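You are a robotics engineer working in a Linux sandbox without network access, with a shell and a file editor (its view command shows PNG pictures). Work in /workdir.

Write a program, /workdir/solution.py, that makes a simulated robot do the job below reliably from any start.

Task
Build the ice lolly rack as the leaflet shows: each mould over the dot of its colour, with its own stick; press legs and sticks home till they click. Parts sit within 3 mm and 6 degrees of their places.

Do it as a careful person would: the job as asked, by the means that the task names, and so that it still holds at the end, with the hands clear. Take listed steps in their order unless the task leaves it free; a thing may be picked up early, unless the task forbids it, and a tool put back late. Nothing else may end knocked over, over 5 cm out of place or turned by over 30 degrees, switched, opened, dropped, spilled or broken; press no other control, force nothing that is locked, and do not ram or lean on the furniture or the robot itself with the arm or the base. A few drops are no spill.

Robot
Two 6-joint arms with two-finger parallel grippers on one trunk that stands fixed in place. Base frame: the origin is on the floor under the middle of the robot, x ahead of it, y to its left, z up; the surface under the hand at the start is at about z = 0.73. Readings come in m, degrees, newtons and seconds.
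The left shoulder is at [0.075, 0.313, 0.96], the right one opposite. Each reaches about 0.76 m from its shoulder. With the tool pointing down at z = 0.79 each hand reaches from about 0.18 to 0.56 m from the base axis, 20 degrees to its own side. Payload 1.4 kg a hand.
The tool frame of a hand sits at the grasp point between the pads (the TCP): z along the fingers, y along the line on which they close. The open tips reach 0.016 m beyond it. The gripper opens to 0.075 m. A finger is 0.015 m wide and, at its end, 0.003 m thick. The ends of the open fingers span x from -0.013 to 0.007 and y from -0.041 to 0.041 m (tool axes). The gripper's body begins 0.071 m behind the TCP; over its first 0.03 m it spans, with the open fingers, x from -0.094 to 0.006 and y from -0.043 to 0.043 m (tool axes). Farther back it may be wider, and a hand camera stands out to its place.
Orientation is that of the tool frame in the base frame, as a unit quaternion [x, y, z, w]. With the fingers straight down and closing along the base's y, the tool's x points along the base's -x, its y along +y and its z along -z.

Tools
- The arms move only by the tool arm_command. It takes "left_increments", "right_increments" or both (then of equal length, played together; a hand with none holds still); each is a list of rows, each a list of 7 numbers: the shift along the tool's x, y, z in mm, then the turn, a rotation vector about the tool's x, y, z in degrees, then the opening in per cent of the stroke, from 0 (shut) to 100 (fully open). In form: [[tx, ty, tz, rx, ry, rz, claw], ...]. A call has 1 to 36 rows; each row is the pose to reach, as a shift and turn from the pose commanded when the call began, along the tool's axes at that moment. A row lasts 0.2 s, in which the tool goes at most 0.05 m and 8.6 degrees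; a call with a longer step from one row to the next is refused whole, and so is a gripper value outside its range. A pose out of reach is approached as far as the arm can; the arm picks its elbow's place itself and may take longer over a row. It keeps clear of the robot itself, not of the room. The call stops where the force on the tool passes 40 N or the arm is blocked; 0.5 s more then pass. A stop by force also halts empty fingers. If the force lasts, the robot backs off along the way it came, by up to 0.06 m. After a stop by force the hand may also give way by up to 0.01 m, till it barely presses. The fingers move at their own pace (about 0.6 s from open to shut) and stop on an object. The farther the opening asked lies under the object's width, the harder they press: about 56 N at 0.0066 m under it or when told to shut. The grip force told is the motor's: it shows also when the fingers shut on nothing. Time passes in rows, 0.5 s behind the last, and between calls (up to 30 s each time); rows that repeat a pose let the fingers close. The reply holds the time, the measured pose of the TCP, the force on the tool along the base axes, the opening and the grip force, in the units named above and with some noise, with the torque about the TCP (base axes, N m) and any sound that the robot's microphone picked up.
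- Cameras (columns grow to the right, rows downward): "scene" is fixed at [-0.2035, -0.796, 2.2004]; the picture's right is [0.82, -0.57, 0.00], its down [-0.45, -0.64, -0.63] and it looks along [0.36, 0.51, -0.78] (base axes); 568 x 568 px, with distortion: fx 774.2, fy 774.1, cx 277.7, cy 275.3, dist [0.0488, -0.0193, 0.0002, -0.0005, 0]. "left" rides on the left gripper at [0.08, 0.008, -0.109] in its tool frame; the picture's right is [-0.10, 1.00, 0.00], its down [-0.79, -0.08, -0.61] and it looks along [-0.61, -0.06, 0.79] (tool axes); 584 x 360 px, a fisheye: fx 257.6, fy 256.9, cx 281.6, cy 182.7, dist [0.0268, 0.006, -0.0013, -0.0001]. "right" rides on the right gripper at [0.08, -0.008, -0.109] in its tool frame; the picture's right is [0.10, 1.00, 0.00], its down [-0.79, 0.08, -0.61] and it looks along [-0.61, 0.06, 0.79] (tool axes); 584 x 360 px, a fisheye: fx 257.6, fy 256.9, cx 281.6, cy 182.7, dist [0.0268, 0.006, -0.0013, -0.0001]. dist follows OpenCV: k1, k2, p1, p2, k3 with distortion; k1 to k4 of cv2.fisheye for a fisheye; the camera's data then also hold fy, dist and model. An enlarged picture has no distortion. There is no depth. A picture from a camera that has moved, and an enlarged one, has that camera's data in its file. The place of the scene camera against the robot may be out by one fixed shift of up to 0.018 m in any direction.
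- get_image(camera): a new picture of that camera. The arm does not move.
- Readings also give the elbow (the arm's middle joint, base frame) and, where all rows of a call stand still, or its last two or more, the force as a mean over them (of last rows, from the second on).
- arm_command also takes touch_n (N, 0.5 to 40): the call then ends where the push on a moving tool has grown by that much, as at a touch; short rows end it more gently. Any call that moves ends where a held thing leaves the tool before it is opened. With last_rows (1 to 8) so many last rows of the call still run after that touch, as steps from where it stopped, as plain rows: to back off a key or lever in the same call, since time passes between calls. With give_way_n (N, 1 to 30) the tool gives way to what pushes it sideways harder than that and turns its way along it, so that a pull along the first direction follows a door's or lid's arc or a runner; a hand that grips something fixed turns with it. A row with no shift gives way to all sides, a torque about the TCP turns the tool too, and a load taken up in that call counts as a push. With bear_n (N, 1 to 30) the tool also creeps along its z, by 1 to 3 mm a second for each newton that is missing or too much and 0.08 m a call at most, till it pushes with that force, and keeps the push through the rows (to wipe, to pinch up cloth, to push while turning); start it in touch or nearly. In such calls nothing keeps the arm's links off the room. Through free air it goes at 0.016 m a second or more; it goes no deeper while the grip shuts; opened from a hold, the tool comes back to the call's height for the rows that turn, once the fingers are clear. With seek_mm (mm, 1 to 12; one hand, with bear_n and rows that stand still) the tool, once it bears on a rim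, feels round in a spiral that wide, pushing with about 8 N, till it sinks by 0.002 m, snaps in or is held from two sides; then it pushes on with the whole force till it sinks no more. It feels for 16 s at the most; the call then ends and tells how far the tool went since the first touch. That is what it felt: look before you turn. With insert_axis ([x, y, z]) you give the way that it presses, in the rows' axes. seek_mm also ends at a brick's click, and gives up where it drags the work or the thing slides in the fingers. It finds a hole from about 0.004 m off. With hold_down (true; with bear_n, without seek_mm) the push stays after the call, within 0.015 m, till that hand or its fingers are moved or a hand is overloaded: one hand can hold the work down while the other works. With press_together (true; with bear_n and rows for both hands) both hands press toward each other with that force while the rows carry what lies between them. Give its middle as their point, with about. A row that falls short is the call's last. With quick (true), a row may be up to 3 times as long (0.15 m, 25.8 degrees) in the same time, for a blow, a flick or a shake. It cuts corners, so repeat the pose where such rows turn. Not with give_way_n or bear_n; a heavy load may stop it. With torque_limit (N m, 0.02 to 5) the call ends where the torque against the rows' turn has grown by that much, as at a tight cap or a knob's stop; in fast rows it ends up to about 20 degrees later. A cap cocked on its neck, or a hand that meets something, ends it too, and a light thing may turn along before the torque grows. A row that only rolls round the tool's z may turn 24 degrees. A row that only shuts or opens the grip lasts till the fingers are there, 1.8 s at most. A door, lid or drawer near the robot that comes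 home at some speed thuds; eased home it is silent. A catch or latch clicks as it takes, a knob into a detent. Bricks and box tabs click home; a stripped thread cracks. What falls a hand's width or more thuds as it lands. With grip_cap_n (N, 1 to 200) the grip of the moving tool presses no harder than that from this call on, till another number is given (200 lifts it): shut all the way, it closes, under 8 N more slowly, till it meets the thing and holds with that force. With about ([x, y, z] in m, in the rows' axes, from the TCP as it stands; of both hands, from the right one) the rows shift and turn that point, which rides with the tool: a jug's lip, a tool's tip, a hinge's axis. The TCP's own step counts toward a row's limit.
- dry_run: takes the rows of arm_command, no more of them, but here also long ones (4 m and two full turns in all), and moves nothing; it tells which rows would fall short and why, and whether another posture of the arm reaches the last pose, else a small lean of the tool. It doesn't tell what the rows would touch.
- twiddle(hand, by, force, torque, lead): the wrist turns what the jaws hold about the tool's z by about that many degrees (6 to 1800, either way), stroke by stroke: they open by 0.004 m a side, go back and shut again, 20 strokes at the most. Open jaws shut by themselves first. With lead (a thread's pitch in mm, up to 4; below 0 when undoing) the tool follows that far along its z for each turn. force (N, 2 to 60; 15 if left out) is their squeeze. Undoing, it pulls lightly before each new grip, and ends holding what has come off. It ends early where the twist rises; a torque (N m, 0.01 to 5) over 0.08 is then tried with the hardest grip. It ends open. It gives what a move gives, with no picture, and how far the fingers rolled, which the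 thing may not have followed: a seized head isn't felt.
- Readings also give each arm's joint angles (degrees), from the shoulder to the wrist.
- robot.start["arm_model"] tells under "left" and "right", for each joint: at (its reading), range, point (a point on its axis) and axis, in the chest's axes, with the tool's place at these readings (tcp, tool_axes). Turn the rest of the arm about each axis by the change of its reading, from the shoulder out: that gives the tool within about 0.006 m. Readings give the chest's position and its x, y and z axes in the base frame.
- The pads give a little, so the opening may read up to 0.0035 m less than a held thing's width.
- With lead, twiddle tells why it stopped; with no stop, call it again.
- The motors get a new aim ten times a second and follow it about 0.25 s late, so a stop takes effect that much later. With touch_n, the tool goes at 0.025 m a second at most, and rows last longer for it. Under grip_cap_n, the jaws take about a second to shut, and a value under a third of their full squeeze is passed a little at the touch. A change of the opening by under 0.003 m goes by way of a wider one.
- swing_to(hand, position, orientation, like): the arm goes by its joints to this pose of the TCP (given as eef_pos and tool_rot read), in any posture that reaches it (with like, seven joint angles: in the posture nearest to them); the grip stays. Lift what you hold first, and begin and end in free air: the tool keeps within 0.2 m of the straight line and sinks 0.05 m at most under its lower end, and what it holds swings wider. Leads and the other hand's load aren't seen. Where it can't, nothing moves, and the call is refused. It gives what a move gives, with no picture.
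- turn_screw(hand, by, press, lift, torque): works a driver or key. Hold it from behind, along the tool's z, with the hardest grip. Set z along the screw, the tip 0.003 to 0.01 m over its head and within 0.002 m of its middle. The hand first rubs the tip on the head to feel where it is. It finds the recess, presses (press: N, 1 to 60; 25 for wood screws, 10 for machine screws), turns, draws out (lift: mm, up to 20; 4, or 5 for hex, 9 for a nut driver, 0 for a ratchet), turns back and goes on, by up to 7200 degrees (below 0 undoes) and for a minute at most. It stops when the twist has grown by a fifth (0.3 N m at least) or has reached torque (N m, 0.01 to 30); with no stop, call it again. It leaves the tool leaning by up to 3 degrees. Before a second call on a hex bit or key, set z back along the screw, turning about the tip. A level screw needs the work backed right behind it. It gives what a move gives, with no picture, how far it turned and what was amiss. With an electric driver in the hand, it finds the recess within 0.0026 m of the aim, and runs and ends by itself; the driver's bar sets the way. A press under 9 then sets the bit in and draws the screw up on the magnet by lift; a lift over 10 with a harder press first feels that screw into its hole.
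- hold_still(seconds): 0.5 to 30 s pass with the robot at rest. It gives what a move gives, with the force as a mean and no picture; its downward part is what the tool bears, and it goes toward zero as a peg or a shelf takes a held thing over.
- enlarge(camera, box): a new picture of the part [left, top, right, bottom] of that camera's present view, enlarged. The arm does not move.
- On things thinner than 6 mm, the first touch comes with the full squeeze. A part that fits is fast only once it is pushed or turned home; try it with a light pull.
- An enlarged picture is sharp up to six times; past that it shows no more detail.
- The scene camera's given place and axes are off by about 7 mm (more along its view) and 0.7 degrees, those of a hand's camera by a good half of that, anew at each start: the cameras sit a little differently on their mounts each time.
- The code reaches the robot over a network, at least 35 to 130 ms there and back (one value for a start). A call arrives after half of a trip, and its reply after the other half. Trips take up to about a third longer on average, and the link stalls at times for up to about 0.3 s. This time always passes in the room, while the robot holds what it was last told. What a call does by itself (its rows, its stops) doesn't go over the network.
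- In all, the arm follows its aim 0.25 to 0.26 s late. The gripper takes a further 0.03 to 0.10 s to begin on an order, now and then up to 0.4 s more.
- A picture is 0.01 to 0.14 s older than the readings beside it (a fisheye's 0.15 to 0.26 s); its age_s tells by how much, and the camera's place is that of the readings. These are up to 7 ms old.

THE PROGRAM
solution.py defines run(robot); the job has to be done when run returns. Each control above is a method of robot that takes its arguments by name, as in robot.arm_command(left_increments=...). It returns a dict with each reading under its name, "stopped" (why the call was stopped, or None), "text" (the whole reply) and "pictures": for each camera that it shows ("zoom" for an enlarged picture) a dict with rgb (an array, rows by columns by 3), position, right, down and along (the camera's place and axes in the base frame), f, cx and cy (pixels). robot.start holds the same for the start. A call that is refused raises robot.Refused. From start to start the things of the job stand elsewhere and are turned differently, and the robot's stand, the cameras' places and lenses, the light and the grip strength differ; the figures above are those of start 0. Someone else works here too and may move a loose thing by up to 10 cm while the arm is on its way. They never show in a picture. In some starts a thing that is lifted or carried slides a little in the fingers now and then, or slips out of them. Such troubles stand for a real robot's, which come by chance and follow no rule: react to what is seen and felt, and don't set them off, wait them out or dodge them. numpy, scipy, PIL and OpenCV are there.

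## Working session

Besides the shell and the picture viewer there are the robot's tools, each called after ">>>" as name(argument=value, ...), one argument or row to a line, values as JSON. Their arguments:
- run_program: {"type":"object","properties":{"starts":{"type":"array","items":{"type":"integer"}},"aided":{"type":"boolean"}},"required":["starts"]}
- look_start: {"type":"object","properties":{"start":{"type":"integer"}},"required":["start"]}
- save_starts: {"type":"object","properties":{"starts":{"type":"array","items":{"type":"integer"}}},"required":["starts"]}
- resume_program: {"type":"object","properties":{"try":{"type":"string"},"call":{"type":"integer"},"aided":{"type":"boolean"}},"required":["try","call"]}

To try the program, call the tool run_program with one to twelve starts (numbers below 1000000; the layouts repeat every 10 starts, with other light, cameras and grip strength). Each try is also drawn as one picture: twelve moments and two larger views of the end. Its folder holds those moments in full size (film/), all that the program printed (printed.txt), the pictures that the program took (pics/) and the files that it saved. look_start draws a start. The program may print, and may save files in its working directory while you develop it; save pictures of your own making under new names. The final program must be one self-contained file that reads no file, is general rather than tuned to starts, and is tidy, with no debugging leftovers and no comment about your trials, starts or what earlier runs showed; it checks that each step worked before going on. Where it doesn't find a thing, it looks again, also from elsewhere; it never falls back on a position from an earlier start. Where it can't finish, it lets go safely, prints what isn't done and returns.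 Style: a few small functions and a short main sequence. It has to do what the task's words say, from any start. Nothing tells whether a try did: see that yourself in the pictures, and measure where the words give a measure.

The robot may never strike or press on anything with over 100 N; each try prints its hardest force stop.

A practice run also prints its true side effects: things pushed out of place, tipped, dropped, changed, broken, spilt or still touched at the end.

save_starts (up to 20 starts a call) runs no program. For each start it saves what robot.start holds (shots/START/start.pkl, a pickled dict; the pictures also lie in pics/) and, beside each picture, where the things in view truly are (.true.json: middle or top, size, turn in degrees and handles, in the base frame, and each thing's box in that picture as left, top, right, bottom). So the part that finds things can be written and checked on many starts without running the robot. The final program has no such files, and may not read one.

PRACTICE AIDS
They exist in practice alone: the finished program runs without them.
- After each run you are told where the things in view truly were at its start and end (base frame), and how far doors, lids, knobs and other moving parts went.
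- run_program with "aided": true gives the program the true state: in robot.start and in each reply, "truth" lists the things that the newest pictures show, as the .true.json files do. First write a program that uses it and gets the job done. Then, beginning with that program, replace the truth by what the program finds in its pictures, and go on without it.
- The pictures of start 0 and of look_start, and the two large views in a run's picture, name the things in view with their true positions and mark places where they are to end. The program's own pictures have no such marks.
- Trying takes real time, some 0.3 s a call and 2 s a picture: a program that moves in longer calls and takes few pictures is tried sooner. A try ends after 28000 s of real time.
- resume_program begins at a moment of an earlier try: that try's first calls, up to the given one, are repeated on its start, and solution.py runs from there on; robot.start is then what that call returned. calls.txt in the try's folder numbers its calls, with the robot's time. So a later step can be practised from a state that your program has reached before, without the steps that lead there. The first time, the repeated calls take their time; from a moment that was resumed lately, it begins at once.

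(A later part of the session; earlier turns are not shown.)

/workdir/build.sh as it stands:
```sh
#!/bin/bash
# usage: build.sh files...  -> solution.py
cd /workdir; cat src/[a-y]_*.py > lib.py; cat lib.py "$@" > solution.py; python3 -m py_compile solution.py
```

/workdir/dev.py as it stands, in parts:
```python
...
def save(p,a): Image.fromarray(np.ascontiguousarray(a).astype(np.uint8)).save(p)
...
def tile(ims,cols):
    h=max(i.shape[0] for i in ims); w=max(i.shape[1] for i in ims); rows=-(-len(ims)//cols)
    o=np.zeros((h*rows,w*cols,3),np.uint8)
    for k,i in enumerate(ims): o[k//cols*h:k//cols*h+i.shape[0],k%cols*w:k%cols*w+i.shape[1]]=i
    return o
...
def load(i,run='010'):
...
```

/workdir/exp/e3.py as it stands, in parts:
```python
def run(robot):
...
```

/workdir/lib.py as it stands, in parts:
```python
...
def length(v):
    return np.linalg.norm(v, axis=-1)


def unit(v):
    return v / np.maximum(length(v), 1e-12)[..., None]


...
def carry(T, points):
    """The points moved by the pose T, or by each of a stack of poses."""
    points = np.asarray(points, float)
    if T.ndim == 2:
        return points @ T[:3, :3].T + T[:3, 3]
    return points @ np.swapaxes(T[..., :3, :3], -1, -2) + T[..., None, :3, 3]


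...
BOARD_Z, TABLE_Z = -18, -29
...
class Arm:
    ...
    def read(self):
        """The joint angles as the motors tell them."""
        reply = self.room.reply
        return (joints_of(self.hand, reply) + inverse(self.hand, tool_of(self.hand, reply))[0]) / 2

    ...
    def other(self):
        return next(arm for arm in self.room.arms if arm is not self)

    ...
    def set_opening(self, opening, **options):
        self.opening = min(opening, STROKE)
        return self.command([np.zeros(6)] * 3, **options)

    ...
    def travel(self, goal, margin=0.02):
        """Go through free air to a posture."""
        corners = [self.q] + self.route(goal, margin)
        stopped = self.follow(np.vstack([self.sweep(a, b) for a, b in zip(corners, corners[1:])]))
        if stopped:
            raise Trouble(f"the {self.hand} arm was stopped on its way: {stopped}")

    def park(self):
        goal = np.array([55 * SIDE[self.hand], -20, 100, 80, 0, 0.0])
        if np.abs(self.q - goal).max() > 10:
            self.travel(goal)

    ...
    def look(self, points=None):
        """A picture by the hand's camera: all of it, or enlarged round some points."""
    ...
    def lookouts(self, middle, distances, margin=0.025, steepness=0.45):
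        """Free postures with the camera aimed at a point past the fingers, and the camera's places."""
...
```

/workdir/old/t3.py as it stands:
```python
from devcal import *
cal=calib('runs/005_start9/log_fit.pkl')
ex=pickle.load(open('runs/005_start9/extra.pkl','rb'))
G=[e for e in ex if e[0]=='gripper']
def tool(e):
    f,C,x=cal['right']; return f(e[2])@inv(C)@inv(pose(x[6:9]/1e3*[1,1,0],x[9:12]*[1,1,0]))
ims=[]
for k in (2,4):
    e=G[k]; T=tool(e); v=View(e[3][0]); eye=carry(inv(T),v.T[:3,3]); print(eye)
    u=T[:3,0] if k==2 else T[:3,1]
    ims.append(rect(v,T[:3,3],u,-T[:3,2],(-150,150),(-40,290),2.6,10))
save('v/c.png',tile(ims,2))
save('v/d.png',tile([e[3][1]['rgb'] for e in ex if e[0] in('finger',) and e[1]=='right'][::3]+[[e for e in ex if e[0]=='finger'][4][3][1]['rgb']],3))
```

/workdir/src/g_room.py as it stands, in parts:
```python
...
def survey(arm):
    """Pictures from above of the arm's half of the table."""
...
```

```bash
cd /workdir && cat src/f_arm.py src/g_room.py
```

```text
# ---------------------------------------------------------------- one arm, placed in the room by its own camera

class Trouble(Exception):
    """A step that did not work."""


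STROKE = 0.075
# An arm's errors: six joint offsets, six joints' give under weight, the shoulder's pose and the camera's pose.
USUAL_ERRORS = np.r_[[0] * 6, 0, 0.045, 0.025, 0.35, 0.7, 0.7, 0, 0, 0, 0, -1, 0, [0] * 6]
ERROR_SPREAD = np.r_[1, 1, 1, 3, 3, 3, 0.01, 0.01, 0.01, 0.08, 0.12, 0.3, 30, 30, 10, 0.7, 0.7, 5, [4] * 3, [0.4] * 3]


class Arm:
    def __init__(self, room, hand):
        self.room, self.hand = room, hand
        self.errors, self.sightings, self.white = USUAL_ERRORS, [], np.full(3, 230, np.float32)
        self.opening, self.load = STROKE, None
        start = room.robot.start
        self.mount = inv(tool_of(hand, start)) @ camera_of(start["pictures"][hand])
        self.fisheye = View(start["pictures"][hand], pose())

    # ---- where the arm is

    @property
    def read(self):
        """The joint angles as the motors tell them."""
        reply = self.room.reply
        return (joints_of(self.hand, reply) + inverse(self.hand, tool_of(self.hand, reply))[0]) / 2

    def slack(self, q, errors):
        return errors[:6] + errors[6:12] * weight_torques(self.hand, q)

    def footing(self, errors):
        """The robot's frame in the room, as this arm's shoulder has it."""
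        shoulder = pose(SHOULDER[self.hand])
        return self.room.robot_pose @ shoulder @ nudge(errors[12:18]) @ inv(shoulder)

    def camera_at(self, read, errors):
        return self.footing(errors) @ forward(self.hand, read + self.slack(read, errors)) @ self.mount @ nudge(errors[18:])

    @property
    def q(self):
        return self.read + self.slack(self.read, self.errors)

    @property
    def tool(self):
        return self.tool_at(self.q)

    @property
    def width(self):
        return self.room.reply[self.hand + "_opening"]

    def tool_at(self, q):
        return self.footing(self.errors) @ forward(self.hand, q)

    def solve(self, T):
        """The joint angles for tool poses in the room, and how many degrees they have to spare."""
        return inverse(self.hand, inv(self.footing(self.errors)) @ T, self.errors[:6])

    def calibrate(self):
        """Fit the arm's errors to all the camera poses from which it has seen the base."""
        read, seen, weight = (np.array(column) for column in zip(*self.sightings))

        def misses(x):
            off = step_of(self.camera_at(read, USUAL_ERRORS + x * ERROR_SPREAD) @ inv(seen))
            return np.r_[(weight @ off[..., None]).ravel(), x]

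        x = least_squares(misses, (self.errors - USUAL_ERRORS) / ERROR_SPREAD, loss="soft_l1", f_scale=3).x
        self.errors = USUAL_ERRORS + x * ERROR_SPREAD

    def balls(self, q=None, opening=None):
        """The arm's body as balls, for one posture or several."""
        q = self.q if q is None else q
        frames = self.footing(self.errors) @ np.array(link_frames(self.hand, q))
        fingers = finger_pair(self.width if opening is None else opening)
        return np.concatenate([carry_balls(frames[-1], fingers), carry_balls(frames[-1], PALM)]
                              + [carry_balls(frames[k], balls) for k, balls in LINK_BALLS.items()], -2)

    @property
    def other(self):
        return next(arm for arm in self.room.arms if arm is not self)

    def room_for(self, q, most=0.03):
        """How far the arm and what it holds keep from everything else in these postures."""
        balls = self.balls(q, max(self.opening, self.width))
        if self.load:
            balls = np.concatenate([balls, carry_balls(self.tool_at(q) @ self.load.in_hand, self.load.balls)], -2)
        things = self.room.things(self.load) + [(self.footing(self.errors), STAND)]
        return clearance(balls, things, self.other.balls(), most)

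    # ---- moves

    def command(self, rows, **options):
        claw = 100 * min(max(self.opening / STROKE, 0), 1)
        rows = [[round(float(value), 3) for value in (*row, claw)] for row in rows]
        return self.room.call("arm_command", **{self.hand + "_increments": rows}, **options)

    def follow(self, postures, rest=1, **options):
        """Go through postures that lie a row apart. Returns why the move was stopped, if it was."""
        aims = forward(self.hand, postures - self.slack(postures - self.slack(postures, self.errors), self.errors))
        begin = forward(self.hand, self.read)
        while len(aims):
            rows = step_of(inv(begin) @ aims[:18])
            begin, aims = aims[len(rows) - 1], aims[len(rows):]
            stopped = self.command(list(rows) + [rows[-1]] * (0 if len(aims) else rest), **options)["stopped"]
            if stopped:
                return stopped

    def glide(self, T, step=0.01, **options):
        """Move the tool straight to a pose."""
        return self.follow(self.solve(line(self.tool, T, step))[0], **options)

    def settle(self, T, within=0.0006, tries=4):
        """Correct the tool's pose till it has got there."""
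        for _ in range(tries):
            far, angle = gap(self.tool, T)
            if far < within and angle < within * 700:
                break
            self.glide(T)

    def set_opening(self, opening, **options):
        self.opening = min(opening, STROKE)
        return self.command([np.zeros(6)] * 3, **options)

    def sweep(self, a, b):
        """Postures, a row apart, along the straight way of the joints."""
        way = np.linspace(a, b, int(np.abs(b - a).max()) + 2)
        far, angle = gap(*(forward(self.hand, part) for part in (way[:-1], way[1:])))
        rows = np.r_[0, np.cumsum(np.maximum(far / 0.028, angle / 7).clip(0.1))]
        share = np.interp(np.linspace(0, rows[-1], int(rows[-1]) + 2), rows, np.linspace(0, 1, len(way)))
        return a + share[1:, None] * (b - a)

    def route(self, goal, margin):
        """Postures that lead to the goal without touching anything, by two turning points at the most."""
        start = self.q
        ends = np.array([start, goal])
        end_room, end_place = self.room_for(ends, margin), self.tool_at(ends)[:, :3, 3]

        def clear(a, b):
            way = np.linspace(a, b, 2 * len(self.sweep(a, b)) + 1)
            away = cdist(self.tool_at(way)[:, :3, 3], end_place)
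            return all(self.room_for(way, margin) >= np.minimum((end_room - 0.003 + 0.15 * away).min(1), margin))

        if clear(start, goal):
            return [goal]
        random = self.room.random
        points = np.linspace(start, goal, 600) + random.normal(size=(600, 6)) * random.uniform(5, 45, (600, 1))
        points = points[self.solve(self.tool_at(points))[1] > 5]
        points = points[(self.room_for(points, margin) >= margin) & (points > JOINT_MIN + 8).all(1)
                        & (points < JOINT_MAX - 8).all(1) & (points[:, 2] > 30)]
        firsts, lasts = [], []
        for point in points[np.argsort(cdist(points, ends).sum(1))][:120]:
            first, last = clear(start, point), clear(point, goal)
            if first and last:
                return [point, goal]
            firsts, lasts = firsts + [point] * first, lasts + [point] * last
        for first, last in sorted(((a, b) for a in firsts for b in lasts), key=lambda ab: length(ab[0] - ab[1]))[:80]:
            if clear(first, last):
                return [first, last, goal]
        raise Trouble(f"the {self.hand} arm finds no free way")

    def travel(self, goal, margin=0.02):
        """Go through free air to a posture."""
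        corners = [self.q] + self.route(goal, margin)
        stopped = self.follow(np.vstack([self.sweep(a, b) for a, b in zip(corners, corners[1:])]))
        if stopped:
            raise Trouble(f"the {self.hand} arm was stopped on its way: {stopped}")

    def park(self):
        goal = np.array([55 * SIDE[self.hand], -20, 100, 80, 0, 0.0])
        if np.abs(self.q - goal).max() > 10:
            self.travel(goal)

    # ---- looking

    def look(self, points=None):
        """A picture by the hand's camera: all of it, or enlarged round some points."""
        self.room.call("hold_still", seconds=0.5)
        if points is None:
            picture = self.room.call("get_image", camera=self.hand)["pictures"][self.hand]
        else:
            self.fisheye.T = self.camera_at(self.read, self.errors)
            pixels, size = self.fisheye.pixels(points), self.fisheye.size
            low, high = pixels.min(0).clip(0, size - 60), pixels.max(0)
            frame = [int(value) for value in (*low, *high.clip(low + 60, size))]
            picture = self.room.call("enlarge", camera=self.hand, box=frame)["pictures"]["zoom"]
        return self.view_of(picture)

    def view_of(self, picture):
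        return View(picture, self.camera_at(self.read, self.errors), np.vstack([self.balls(), self.other.balls()]), self.white)

    def lookouts(self, middle, distances, margin=0.025, steepness=0.45):
        """Free postures with the camera aimed at a point past the fingers, and the camera's places."""
        turns = shifted(ANY_TURNS, middle)
        turns = turns[turns[:, 2, :3] @ CLEAR_SIGHT < -steepness]
        sight = turns[:, :3, :3] @ CLEAR_SIGHT
        eyes = middle - sight * self.room.random.uniform(*distances, (len(turns), 1))
        q, spare = self.solve(shifted(turns, eyes - middle - turns[:, :3, :3] @ self.mount[:3, 3]))
        keep = np.flatnonzero(spare > 6)[:500]
        keep = keep[self.room_for(q[keep], margin) >= margin] if len(keep) else keep
        return q[keep], eyes[keep]


ANY_TURNS = np.array([pose(turn=R) for R in Rotation.random(9000, 1).as_matrix()])
CLEAR_SIGHT = unit(np.array([-0.28, 0, 1]))


# ---------------------------------------------------------------- the workplace

class Room:
    """The robot, its arms and the parts, all in the frame of the rack's base."""

    def __init__(self, robot):
        self.robot, self.reply, self.random = robot, robot.start, np.random.default_rng(0)
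        self.robot_pose, self.fixed, self.parts, self.sounds = pose(), [], [], []
        self.arms = [Arm(self, hand) for hand in SIDE]

    def call(self, name, **arguments):
        try:
            self.reply = {**self.reply, **getattr(self.robot, name)(**arguments)}
        except self.robot.Refused as refusal:
            raise Trouble(f"{name} was refused: {refusal}") from refusal
        return self.reply

    def things(self, *but):
        """Everything that stands in the room, as (pose, shape)."""
        return self.fixed + [(part.pose, part.shape) for part in self.parts if part.pose is not None and part not in but]


def base_in(view, low, high, degrees):
    """The pose of the base in a picture, how much of its outline shows there, and how sure the pose is."""
    starts = guesses(BASE, "white", [view], spin(2, np.arange(-degrees, degrees + 1, 3)), low, high, 8)
    starts = [T @ pose((0, y, 0)) for y in (0, 0.03, -0.03) for T in starts]
    return best_fit(BASE, "white", starts, [view], [25, 25, 25, 6, 6, 6], reaches=(0.008, 0.016))


def find_base(room):
    """Put the room's frame on the base, looking from several places if need be."""
    room.fixed = [(pose(), Shape([box((0, 1000), (-1000, 1000), (600, 860))]))]
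    for x, y in ((0.33, 0.0), (0.3, 0.15), (0.25, -0.1)):
        for arm in room.arms:
            arm.other.park()
            arm.travel(arm.solve(pose((x, y * SIDE[arm.hand], 1.02)) @ spin(1, -8) @ POINTING_DOWN)[0])
            T, score, _ = base_in(arm.look(), (0.25, -0.3, 0.759), (0.65, 0.3, 0.759), 45)
            if score > 0.8:
                room.robot_pose = inv(pose((*T[:2, 3], 0.759), (0, 0, turn_of(T)[2])))
                room.fixed = GROUND + FURNITURE + [(pose(), BASE)]
                return
    raise Trouble("the rack's base is not to be seen")


def sight_base(arm, doubt):
    """Look at the base from where the hand is, and add that to the arm's calibration."""
    view = arm.look(BASE.corners + doubt * np.sign(BASE.corners))
    T, score, information = best_fit(BASE, "white", [pose()], [view], [25, 25, 25, 6, 6, 6], reaches=(0.008, 0.016))
    if score < 0.9:
        T, score, information = base_in(view, (-0.06, -0.06, 0), (0.06, 0.06, 0), 12)
    if score > 0.8:
        spread = inv(information + 1e-4 * np.eye(6)) + np.diag([0.3, 0.3, 0.3, 0.06, 0.06, 0.06]) ** 2
        arm.sightings.append((arm.read, inv(T) @ view.T, np.linalg.cholesky(inv(spread)).T))
        arm.calibrate()
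        arm.white = np.median(sample(view.smooth, view.pixels(carry(T, ring((75, 255), 8, 0)[0]))[None])[0], 0)
    return view, score


def calibrate_arm(arm, count=11):
    """Look at the base from postures that differ as much as can be."""
    arm.other.park()
    tried = []
    while len(arm.sightings) < count:
        known = len(arm.sightings) > 2
        q, _ = arm.lookouts(np.zeros(3), (0.24, 0.36), 0.06 if known else 0.09, 0.6 if known else 0.9)
        if not len(q) or len(tried) > 2 * count:
            raise Trouble(f"the {arm.hand} camera does not get enough good pictures of the base")
        tried.append(q[cdist(q, tried).min(1).argmax() if known else length(q - arm.q).argmin() if not tried
                       else np.abs(cdist(q, tried).min(1) - 50).argmin()])
        arm.travel(tried[-1], 0.06)
        sight_base(arm, 0.015 if known else 0.04)


SURVEY_SPOTS = {"left": [(0.17, 0), (-0.07, 0.06), (-0.07, 0.25), (-0.05, 0.42), (0.17, 0.42), (0.15, 0.24)],
                "right": [(0.15, -0.1), (-0.07, -0.12), (-0.07, -0.33), (-0.03, -0.52), (0.18, -0.52), (0.15, -0.32)]}


def survey(arm):
    """Pictures from above of the arm's half of the table."""
    arm.other.park()
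    views = []
    for spot in SURVEY_SPOTS[arm.hand]:
        middle = np.array([*spot, BOARD_Z / 1000])
        q, eyes = arm.lookouts(middle, (0.3, 0.36), 0.04)
        if len(q):
            arm.travel(q[np.argmin(length(q - arm.q) / 600 + length(unit(eyes - middle) - Z))], 0.04)
            views.append(arm.look())
    return views
```

```bash
cd /workdir && cat dev.py exp/devlog.py exp/e3.py t3.py mont.py
```

```text
from lib import *
import json, pickle, glob, os, sys
from PIL import Image
np.set_printoptions(precision=2,suppress=True,linewidth=170)
def loadpic(p):
    d=json.load(open(p[:-4]+'.json')); d['rgb']=np.array(Image.open(p).convert('RGB')); return d
def save(p,a): Image.fromarray(np.ascontiguousarray(a).astype(np.uint8)).save(p)
def rect(v,O,u,w,ur,wr,s=4,grid=10):
    """plane O + a*u + b*w ; a to the right, b up; ranges in mm"""
    a=np.arange(ur[0]*s,ur[1]*s)/s; b=np.arange(wr[1]*s,wr[0]*s,-1)/s
    P=np.array(O)+a[None,:,None]*np.array(u)/1e3+b[:,None,None]*np.array(w)/1e3
    px=v.pixels(P).astype(np.float32); im=cv2.remap(v.rgb,px[...,0],px[...,1],cv2.INTER_CUBIC)
    if grid:
        o=im.copy()
        for g in range(-1000,1000,grid):
            x=int((g-ur[0])*s); y=int((wr[1]-g)*s)
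            cv2.line(o,(x,0),(x,9999),(0,0,255),1); cv2.line(o,(0,y),(9999,y),(0,0,255),1)
        im=cv2.addWeighted(im,.78,o,.22,0)
        for g in range(-1000,1000,grid*2):
            x=int((g-ur[0])*s); y=int((wr[1]-g)*s)
            cv2.putText(im,str(g),(x+1,10),0,.35,(255,0,0)); cv2.putText(im,str(g),(1,y-1),0,.35,(255,0,0))
    return im
def tile(ims,cols):
    h=max(i.shape[0] for i in ims); w=max(i.shape[1] for i in ims); rows=-(-len(ims)//cols)
    o=np.zeros((h*rows,w*cols,3),np.uint8)
    for k,i in enumerate(ims): o[k//cols*h:k//cols*h+i.shape[0],k%cols*w:k%cols*w+i.shape[1]]=i
    return o
def draw(v,items,scale=1,col=(255,0,255)):
    im=cv2.resize(v.rgb,None,fx=scale,fy=scale,interpolation=cv2.INTER_CUBIC)
    for T,shape in items:
        _,px,n=outline(v,shape,T)
        for p in (px+.5)*scale-.5: cv2.circle(im,tuple(np.rint(p*16).astype(int)),12,col,-1,cv2.LINE_AA,4)
    return im
class FakeRobot:
    Refused=RuntimeError
    def __init__(self,start): self.start=start
def mkview(d):
    v=View.__new__(View); v.__dict__.update(d); v.maps={}; return v
def load(i,run='010'):
    d=pickle.load(open(f'/workdir/runs/{run}_start{10+i}/data.pkl','rb')); room=Room(FakeRobot(d['start'])); room.robot_pose=d['robot_pose']
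    for a,s in zip(room.arms,d['arms']): a.__dict__.update(s)
    room.fixed=GROUND+FURNITURE+[(pose(),BASE)]
    room.views=[mkview(v) for h,v in d['views']]; room.fingers=[(h,mkview(v),T,w) for h,v,T,w in d['fingers']]
    tr={}
    for f in glob.glob(f'/workdir/shots/{i}/pics/*.true.json'):
        for t in json.load(open(f))['things']: tr[(t['name'],tuple(t['centre']))]=t
    c=[t for t in tr.values() if t['name']=='rack plate'][0]['centre']; room.origin=np.array([c[0]+.125,c[1],.759])
    room.truth=[dict(t,at=np.array(t['centre'])-room.origin) for t in tr.values()]
    return room
def plot(series,title='',size=(400,300)):
    im=np.full((size[1],size[0],3),255,np.uint8); P=np.vstack([np.c_[x,y] for x,y in series]); lo,hi=P.min(0),P.max(0); rng=np.random.default_rng(0)
    f=lambda p:np.rint([20,size[1]-20]+(p-lo)/(hi-lo+1e-9)*[size[0]-40,40-size[1]]).astype(int)
    z=f(np.zeros(2)); cv2.line(im,(int(z[0]),0),(int(z[0]),999),(200,200,200)); cv2.line(im,(0,int(z[1])),(999,int(z[1])),(200,200,200))
    for x,y in series:
        c=tuple(int(a) for a in rng.integers(0,220,3)); p=f(np.c_[x,y]); cv2.polylines(im,[p],False,c,1,cv2.LINE_AA)
        for q in p: cv2.circle(im,tuple(map(int,q)),2,c,-1)
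    cv2.putText(im,f'{title} x {lo[0]:.2f}..{hi[0]:.2f} y {lo[1]:.2f}..{hi[1]:.2f}',(5,12),0,.42,(0,0,0)); return im


import pickle, time, traceback
np.set_printoptions(precision=2,suppress=True,linewidth=170)
class Logged:
    def __init__(self, robot):
        self._r=robot; self.start=robot.start; self.Refused=robot.Refused; self.log=[]; self.t0=time.time(); self.cost={}
    def __getattr__(self,name):
        def f(**k):
            t=time.time(); r=getattr(self._r,name)(**k); self.log.append((name,k,r)); c=self.cost.setdefault(name,[0,0]); c[0]+=1; c[1]+=round(time.time()-t,1); return r
        return f
def run(robot):
    robot=Logged(robot); room=Room(robot); data={'views':[],'fingers':[]}
    try:
        find_base(room)
        room.fixed.append((pose(),Shape([box((-200,350),(-700,600),(-29,85))])))
        for arm in room.arms:
            calibrate_arm(arm)
            read,seen,weight=(np.array(c) for c in zip(*arm.sightings))
            off=step_of(arm.camera_at(read,arm.errors)@inv(seen))
            print(arm.hand,arm.errors,'rms',off.std(0),'white',arm.white)
            room.fixed[-1]=(pose(),Shape([box((-200,350),(-700,600),(-29,65))]))
            V=survey(arm); data['views']+=[(arm.hand,v) for v in V]
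            v=arm.look(carry(arm.tool,[[0,.05,.03],[0,-.05,.03],[0,.05,-.03],[0,-.05,-.03]])); data['fingers'].append((arm.hand,v,arm.tool,arm.width))
    except Exception: traceback.print_exc()
    for _,v in data['views']+[f[:2] for f in data['fingers']]: v.maps={}
    data['views']=[(h,v.__dict__) for h,v in data['views']]; data['fingers']=[(h,v.__dict__,T,w) for h,v,T,w in data['fingers']]
    data['arms']=[{k:v for k,v in a.__dict__.items() if k not in('room','fisheye')} for a in room.arms]; data['robot_pose']=room.robot_pose
    data['truth']={(t['name'],tuple(t['centre'])):t for _,_,r in robot.log for t in r.get('truth',[])}
    data['start']=robot.start
    pickle.dump(data,open('data.pkl','wb')); print(robot.cost,time.time()-robot.t0,room.reply['t'])
from dev import *
import time
def attitudes(tilts,rolls,step): return np.array([spin(2,y)@spin(0,t)@spin(2,r) for t in tilts for r in (rolls if t%180 else [0]) for y in range(0,360 if t%180 else 180,step)])
ANY=attitudes((0,18,65,85,104,122,180),(0,45,90,135),15); FLAT=attitudes((0,),(0,),3)
class P: pass
LOW,HIGH=(-.21,-.74,-.025),(.32,.475,.065)
for i in map(int,sys.argv[1:]):
    room=load(i); t0=time.time(); out=[]
    for name,shape,look,turns in [('plate',PLATE,'white',FLAT),('pan',PAN,'grey',FLAT),('leg',LEG,'grey',ANY),('leg',LEG,'grey',ANY)]+[(n,s,c,ANY) for n,s in (('mould',MOULD),('stick',STICK)) for c in COLOURS]:
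        G=guesses(shape,look,room.views,turns,LOW,HIGH,8,room.things())
        if not G: print(i,name,look,'none'); continue
        R=[fit(shape,look,T,room.views,[10,10,10,15,15,15],.008,room.things()) for T in G]; k=int(np.argmax([r[1] for r in R])); T,s,_=R[k]
        p=P(); p.pose=T; p.shape=shape; room.parts.append(p); c=carry(T,shape.middle)
        t=min([t for t in room.truth if name in t['name']],key=lambda t:length(t['at']-c))
        e=(c-t['at'])*1e3; dt=np.degrees(np.arccos(T[2,2]))-t['tilt']
        out.append(f"{'!!' if length(e)>4 or abs(dt)>5 else ''}{look[:2]}-{name[:2]} #{k} {s:.2f} {np.round(e).astype(int)} {dt:.0f}")
    print(i,'%.0fs'%(time.time()-t0),' | '.join(out))
    pickle.dump([(p.pose) for p in room.parts],open(f'v/found{i}.pkl','wb'))
import sys
from PIL import Image, ImageDraw
def mont(out, files, cols=3, scale=1.0):
    ims=[Image.open(f).convert('RGB') for f in files]
    w=int(max(i.width for i in ims)*scale); h=int(max(i.height for i in ims)*scale)
    rows=(len(ims)+cols-1)//cols
    W=Image.new('RGB',(w*cols,h*rows))
    for k,(im,f) in enumerate(zip(ims,files)):
        im=im.resize((int(im.width*scale),int(im.height*scale)),Image.LANCZOS)
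        ImageDraw.Draw(im).text((3,3),f.split('/')[-1],fill=(255,0,0))
        W.paste(im,((k%cols)*w,(k//cols)*h))
    W.save(out)
if __name__=='__main__':
    mont(sys.argv[1],sys.argv[4:],int(sys.argv[2]),float(sys.argv[3]))
```

View /workdir/start0/pics/000_scene.png

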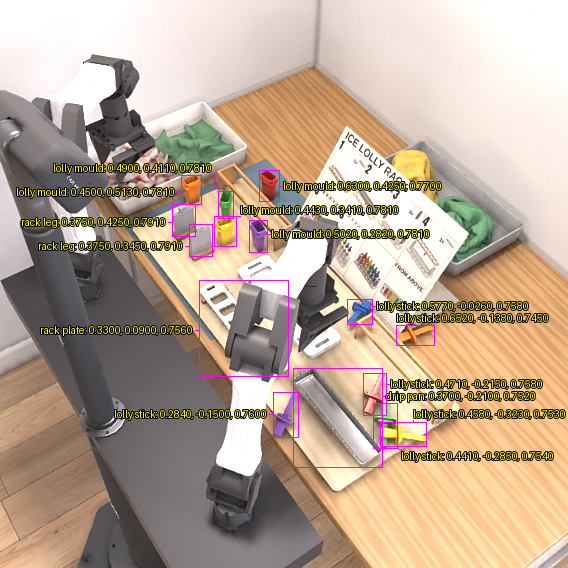

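```bash
cd /workdir && cat > t7.py <<'E'
from dev import *
room=load(int(sys.argv[1]))
save('v/a.png',tile([v.rgb for v in room.views],3))
for t in room.truth: print(t['name'],t['at']*1e3,np.array(t['size'])*1e3,t['yaw'],t['tilt'])
E
python3 t7.py 1; ls shots/1 shots/1/pics; ls runs/010_start11
```

```text
drip pan [-101. -373.   -7.] [240.  56.  23.] -110.0 0
rack plate [-125.    0.   -3.] [298.  56.   6.] -90.0 0
lolly mould [-168.  314.   22.] [30. 48. 80.] -26.0 0
lolly mould [ 16. 192.  22.] [30. 48. 80.] -67.0 0
lolly mould [196. 334.  11.] [30. 48. 80.] -3.0 0
lolly mould [-113.  421.   22.] [30. 48. 80.] -41.0 0
lolly mould [209. 383. -16.] [30. 48. 80.] -33.0 85
lolly mould [ 32. 410.  22.] [30. 48. 80.] 156.0 0
rack leg [-80. 335.  32.] [ 8. 56. 96.] -90.0 0
rack leg [-80. 255.  32.] [ 8. 56. 96.] -90.0 0
lolly stick [110.  27.  -1.] [28. 46. 96.] 176.0 104
lolly stick [ 178. -406.  -17.] [28. 46. 96.] -172.0 80
lolly stick [ 98. -58.  -1.] [28. 46. 96.] -98.0 104
lolly stick [ -32. -193.   -1.] [28. 46. 96.] -164.0 104
lolly stick [ 173. -596.  -12.] [28. 46. 96.] 146.0 104
lolly stick [  63. -195.   -1.] [28. 46. 96.] 158.0 104
shots/1:
pics
start.pkl

shots/1/pics:
000_left.json
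000_left.png
000_left.true.json
000_right.json
000_right.png
000_right.true.json
000_scene.json
000_scene.png
000_scene.true.json
calls.txt
data.pkl
film
film.png
pics
printed.txt
solution.py
```

View /workdir/v/a.png

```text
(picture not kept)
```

```bash
cd /workdir && python3 - <<'E'
import re
s=open('src/g_room.py').read()
i=s.index('SURVEY_SPOTS')
s=s[:i]+'''def survey(arm):
    """Pictures from above of the arm's half of the table."""
    arm.other.park()
    arm.set_opening(0.004)
    views = []
    for k, y in enumerate((0.03, 0.22, 0.4) if arm.hand == "left" else (-0.05, -0.23, -0.41, -0.59)):
        for x in (-0.11, 0.05, 0.2)[::(-1) ** k]:
            middle = np.array([x, y, BOARD_Z / 1000])
            q, eyes = arm.lookouts(middle, (0.28, 0.34), 0.04)
            if len(q):
                arm.travel(q[np.argmin(length(q - arm.q) / 600 + length(unit(eyes - middle) - Z))], 0.04)
                views.append(arm.look())
    return views
'''
open('src/g_room.py','w').write(s)
s=open('exp/e3.py').read()
s=s.replace("def run(robot):\n","_vo=Arm.view_of\ndef _view_of(self,p):\n    v=_vo(self,p); v.read=self.read; v.hand=self.hand; return v\nArm.view_of=_view_of\ndef run(robot):\n")
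s=s.replace("            print(arm.hand,arm.errors,'rms',off.std(0),'white',arm.white)\n","            print(arm.hand,'rms',off.std(0))\n")
s=s.replace("            v=arm.look(carry(arm.tool,[[0,.05,.03],[0,-.05,.03],[0,.05,-.03],[0,-.05,-.03]])); data['fingers'].append((arm.hand,v,arm.tool,arm.width))\n",
"""            for o in (.004,.03,.075):
                arm.set_opening(o)
                v=arm.look(carry(arm.tool,[[0,.05,.03],[0,-.05,.03],[0,.05,-.03],[0,-.05,-.03]])); data['fingers'].append((arm.hand,v,arm.tool,arm.width))
""")
s=s.replace("v.maps={}\n","v.maps={}; v.smooth=None; v.depth=v.depth.astype(np.float16)\n")
s=s.replace("print(robot.cost,time.time()-robot.t0,room.reply['t'])","print(round(time.time()-robot.t0),room.reply['t'])")
open('exp/e3.py','w').write(s)
s=open('dev.py').read()
s=s.replace("v.maps={}; return v","v.maps={}\n    if v.smooth is None: v.smooth=cv2.GaussianBlur(v.rgb.astype(np.float32),(0,0),.8); v.depth=v.depth.astype(np.float32)\n    return v").replace("run='010'","run='011'")
open('dev.py','w').write(s)
E
./build.sh exp/devlog.py exp/e3.py; df -h /workdir | tail -1; du -sh runs
```

```text
/dev/vda        252G  2.5G   79G   4% /
1.1G	runs
```

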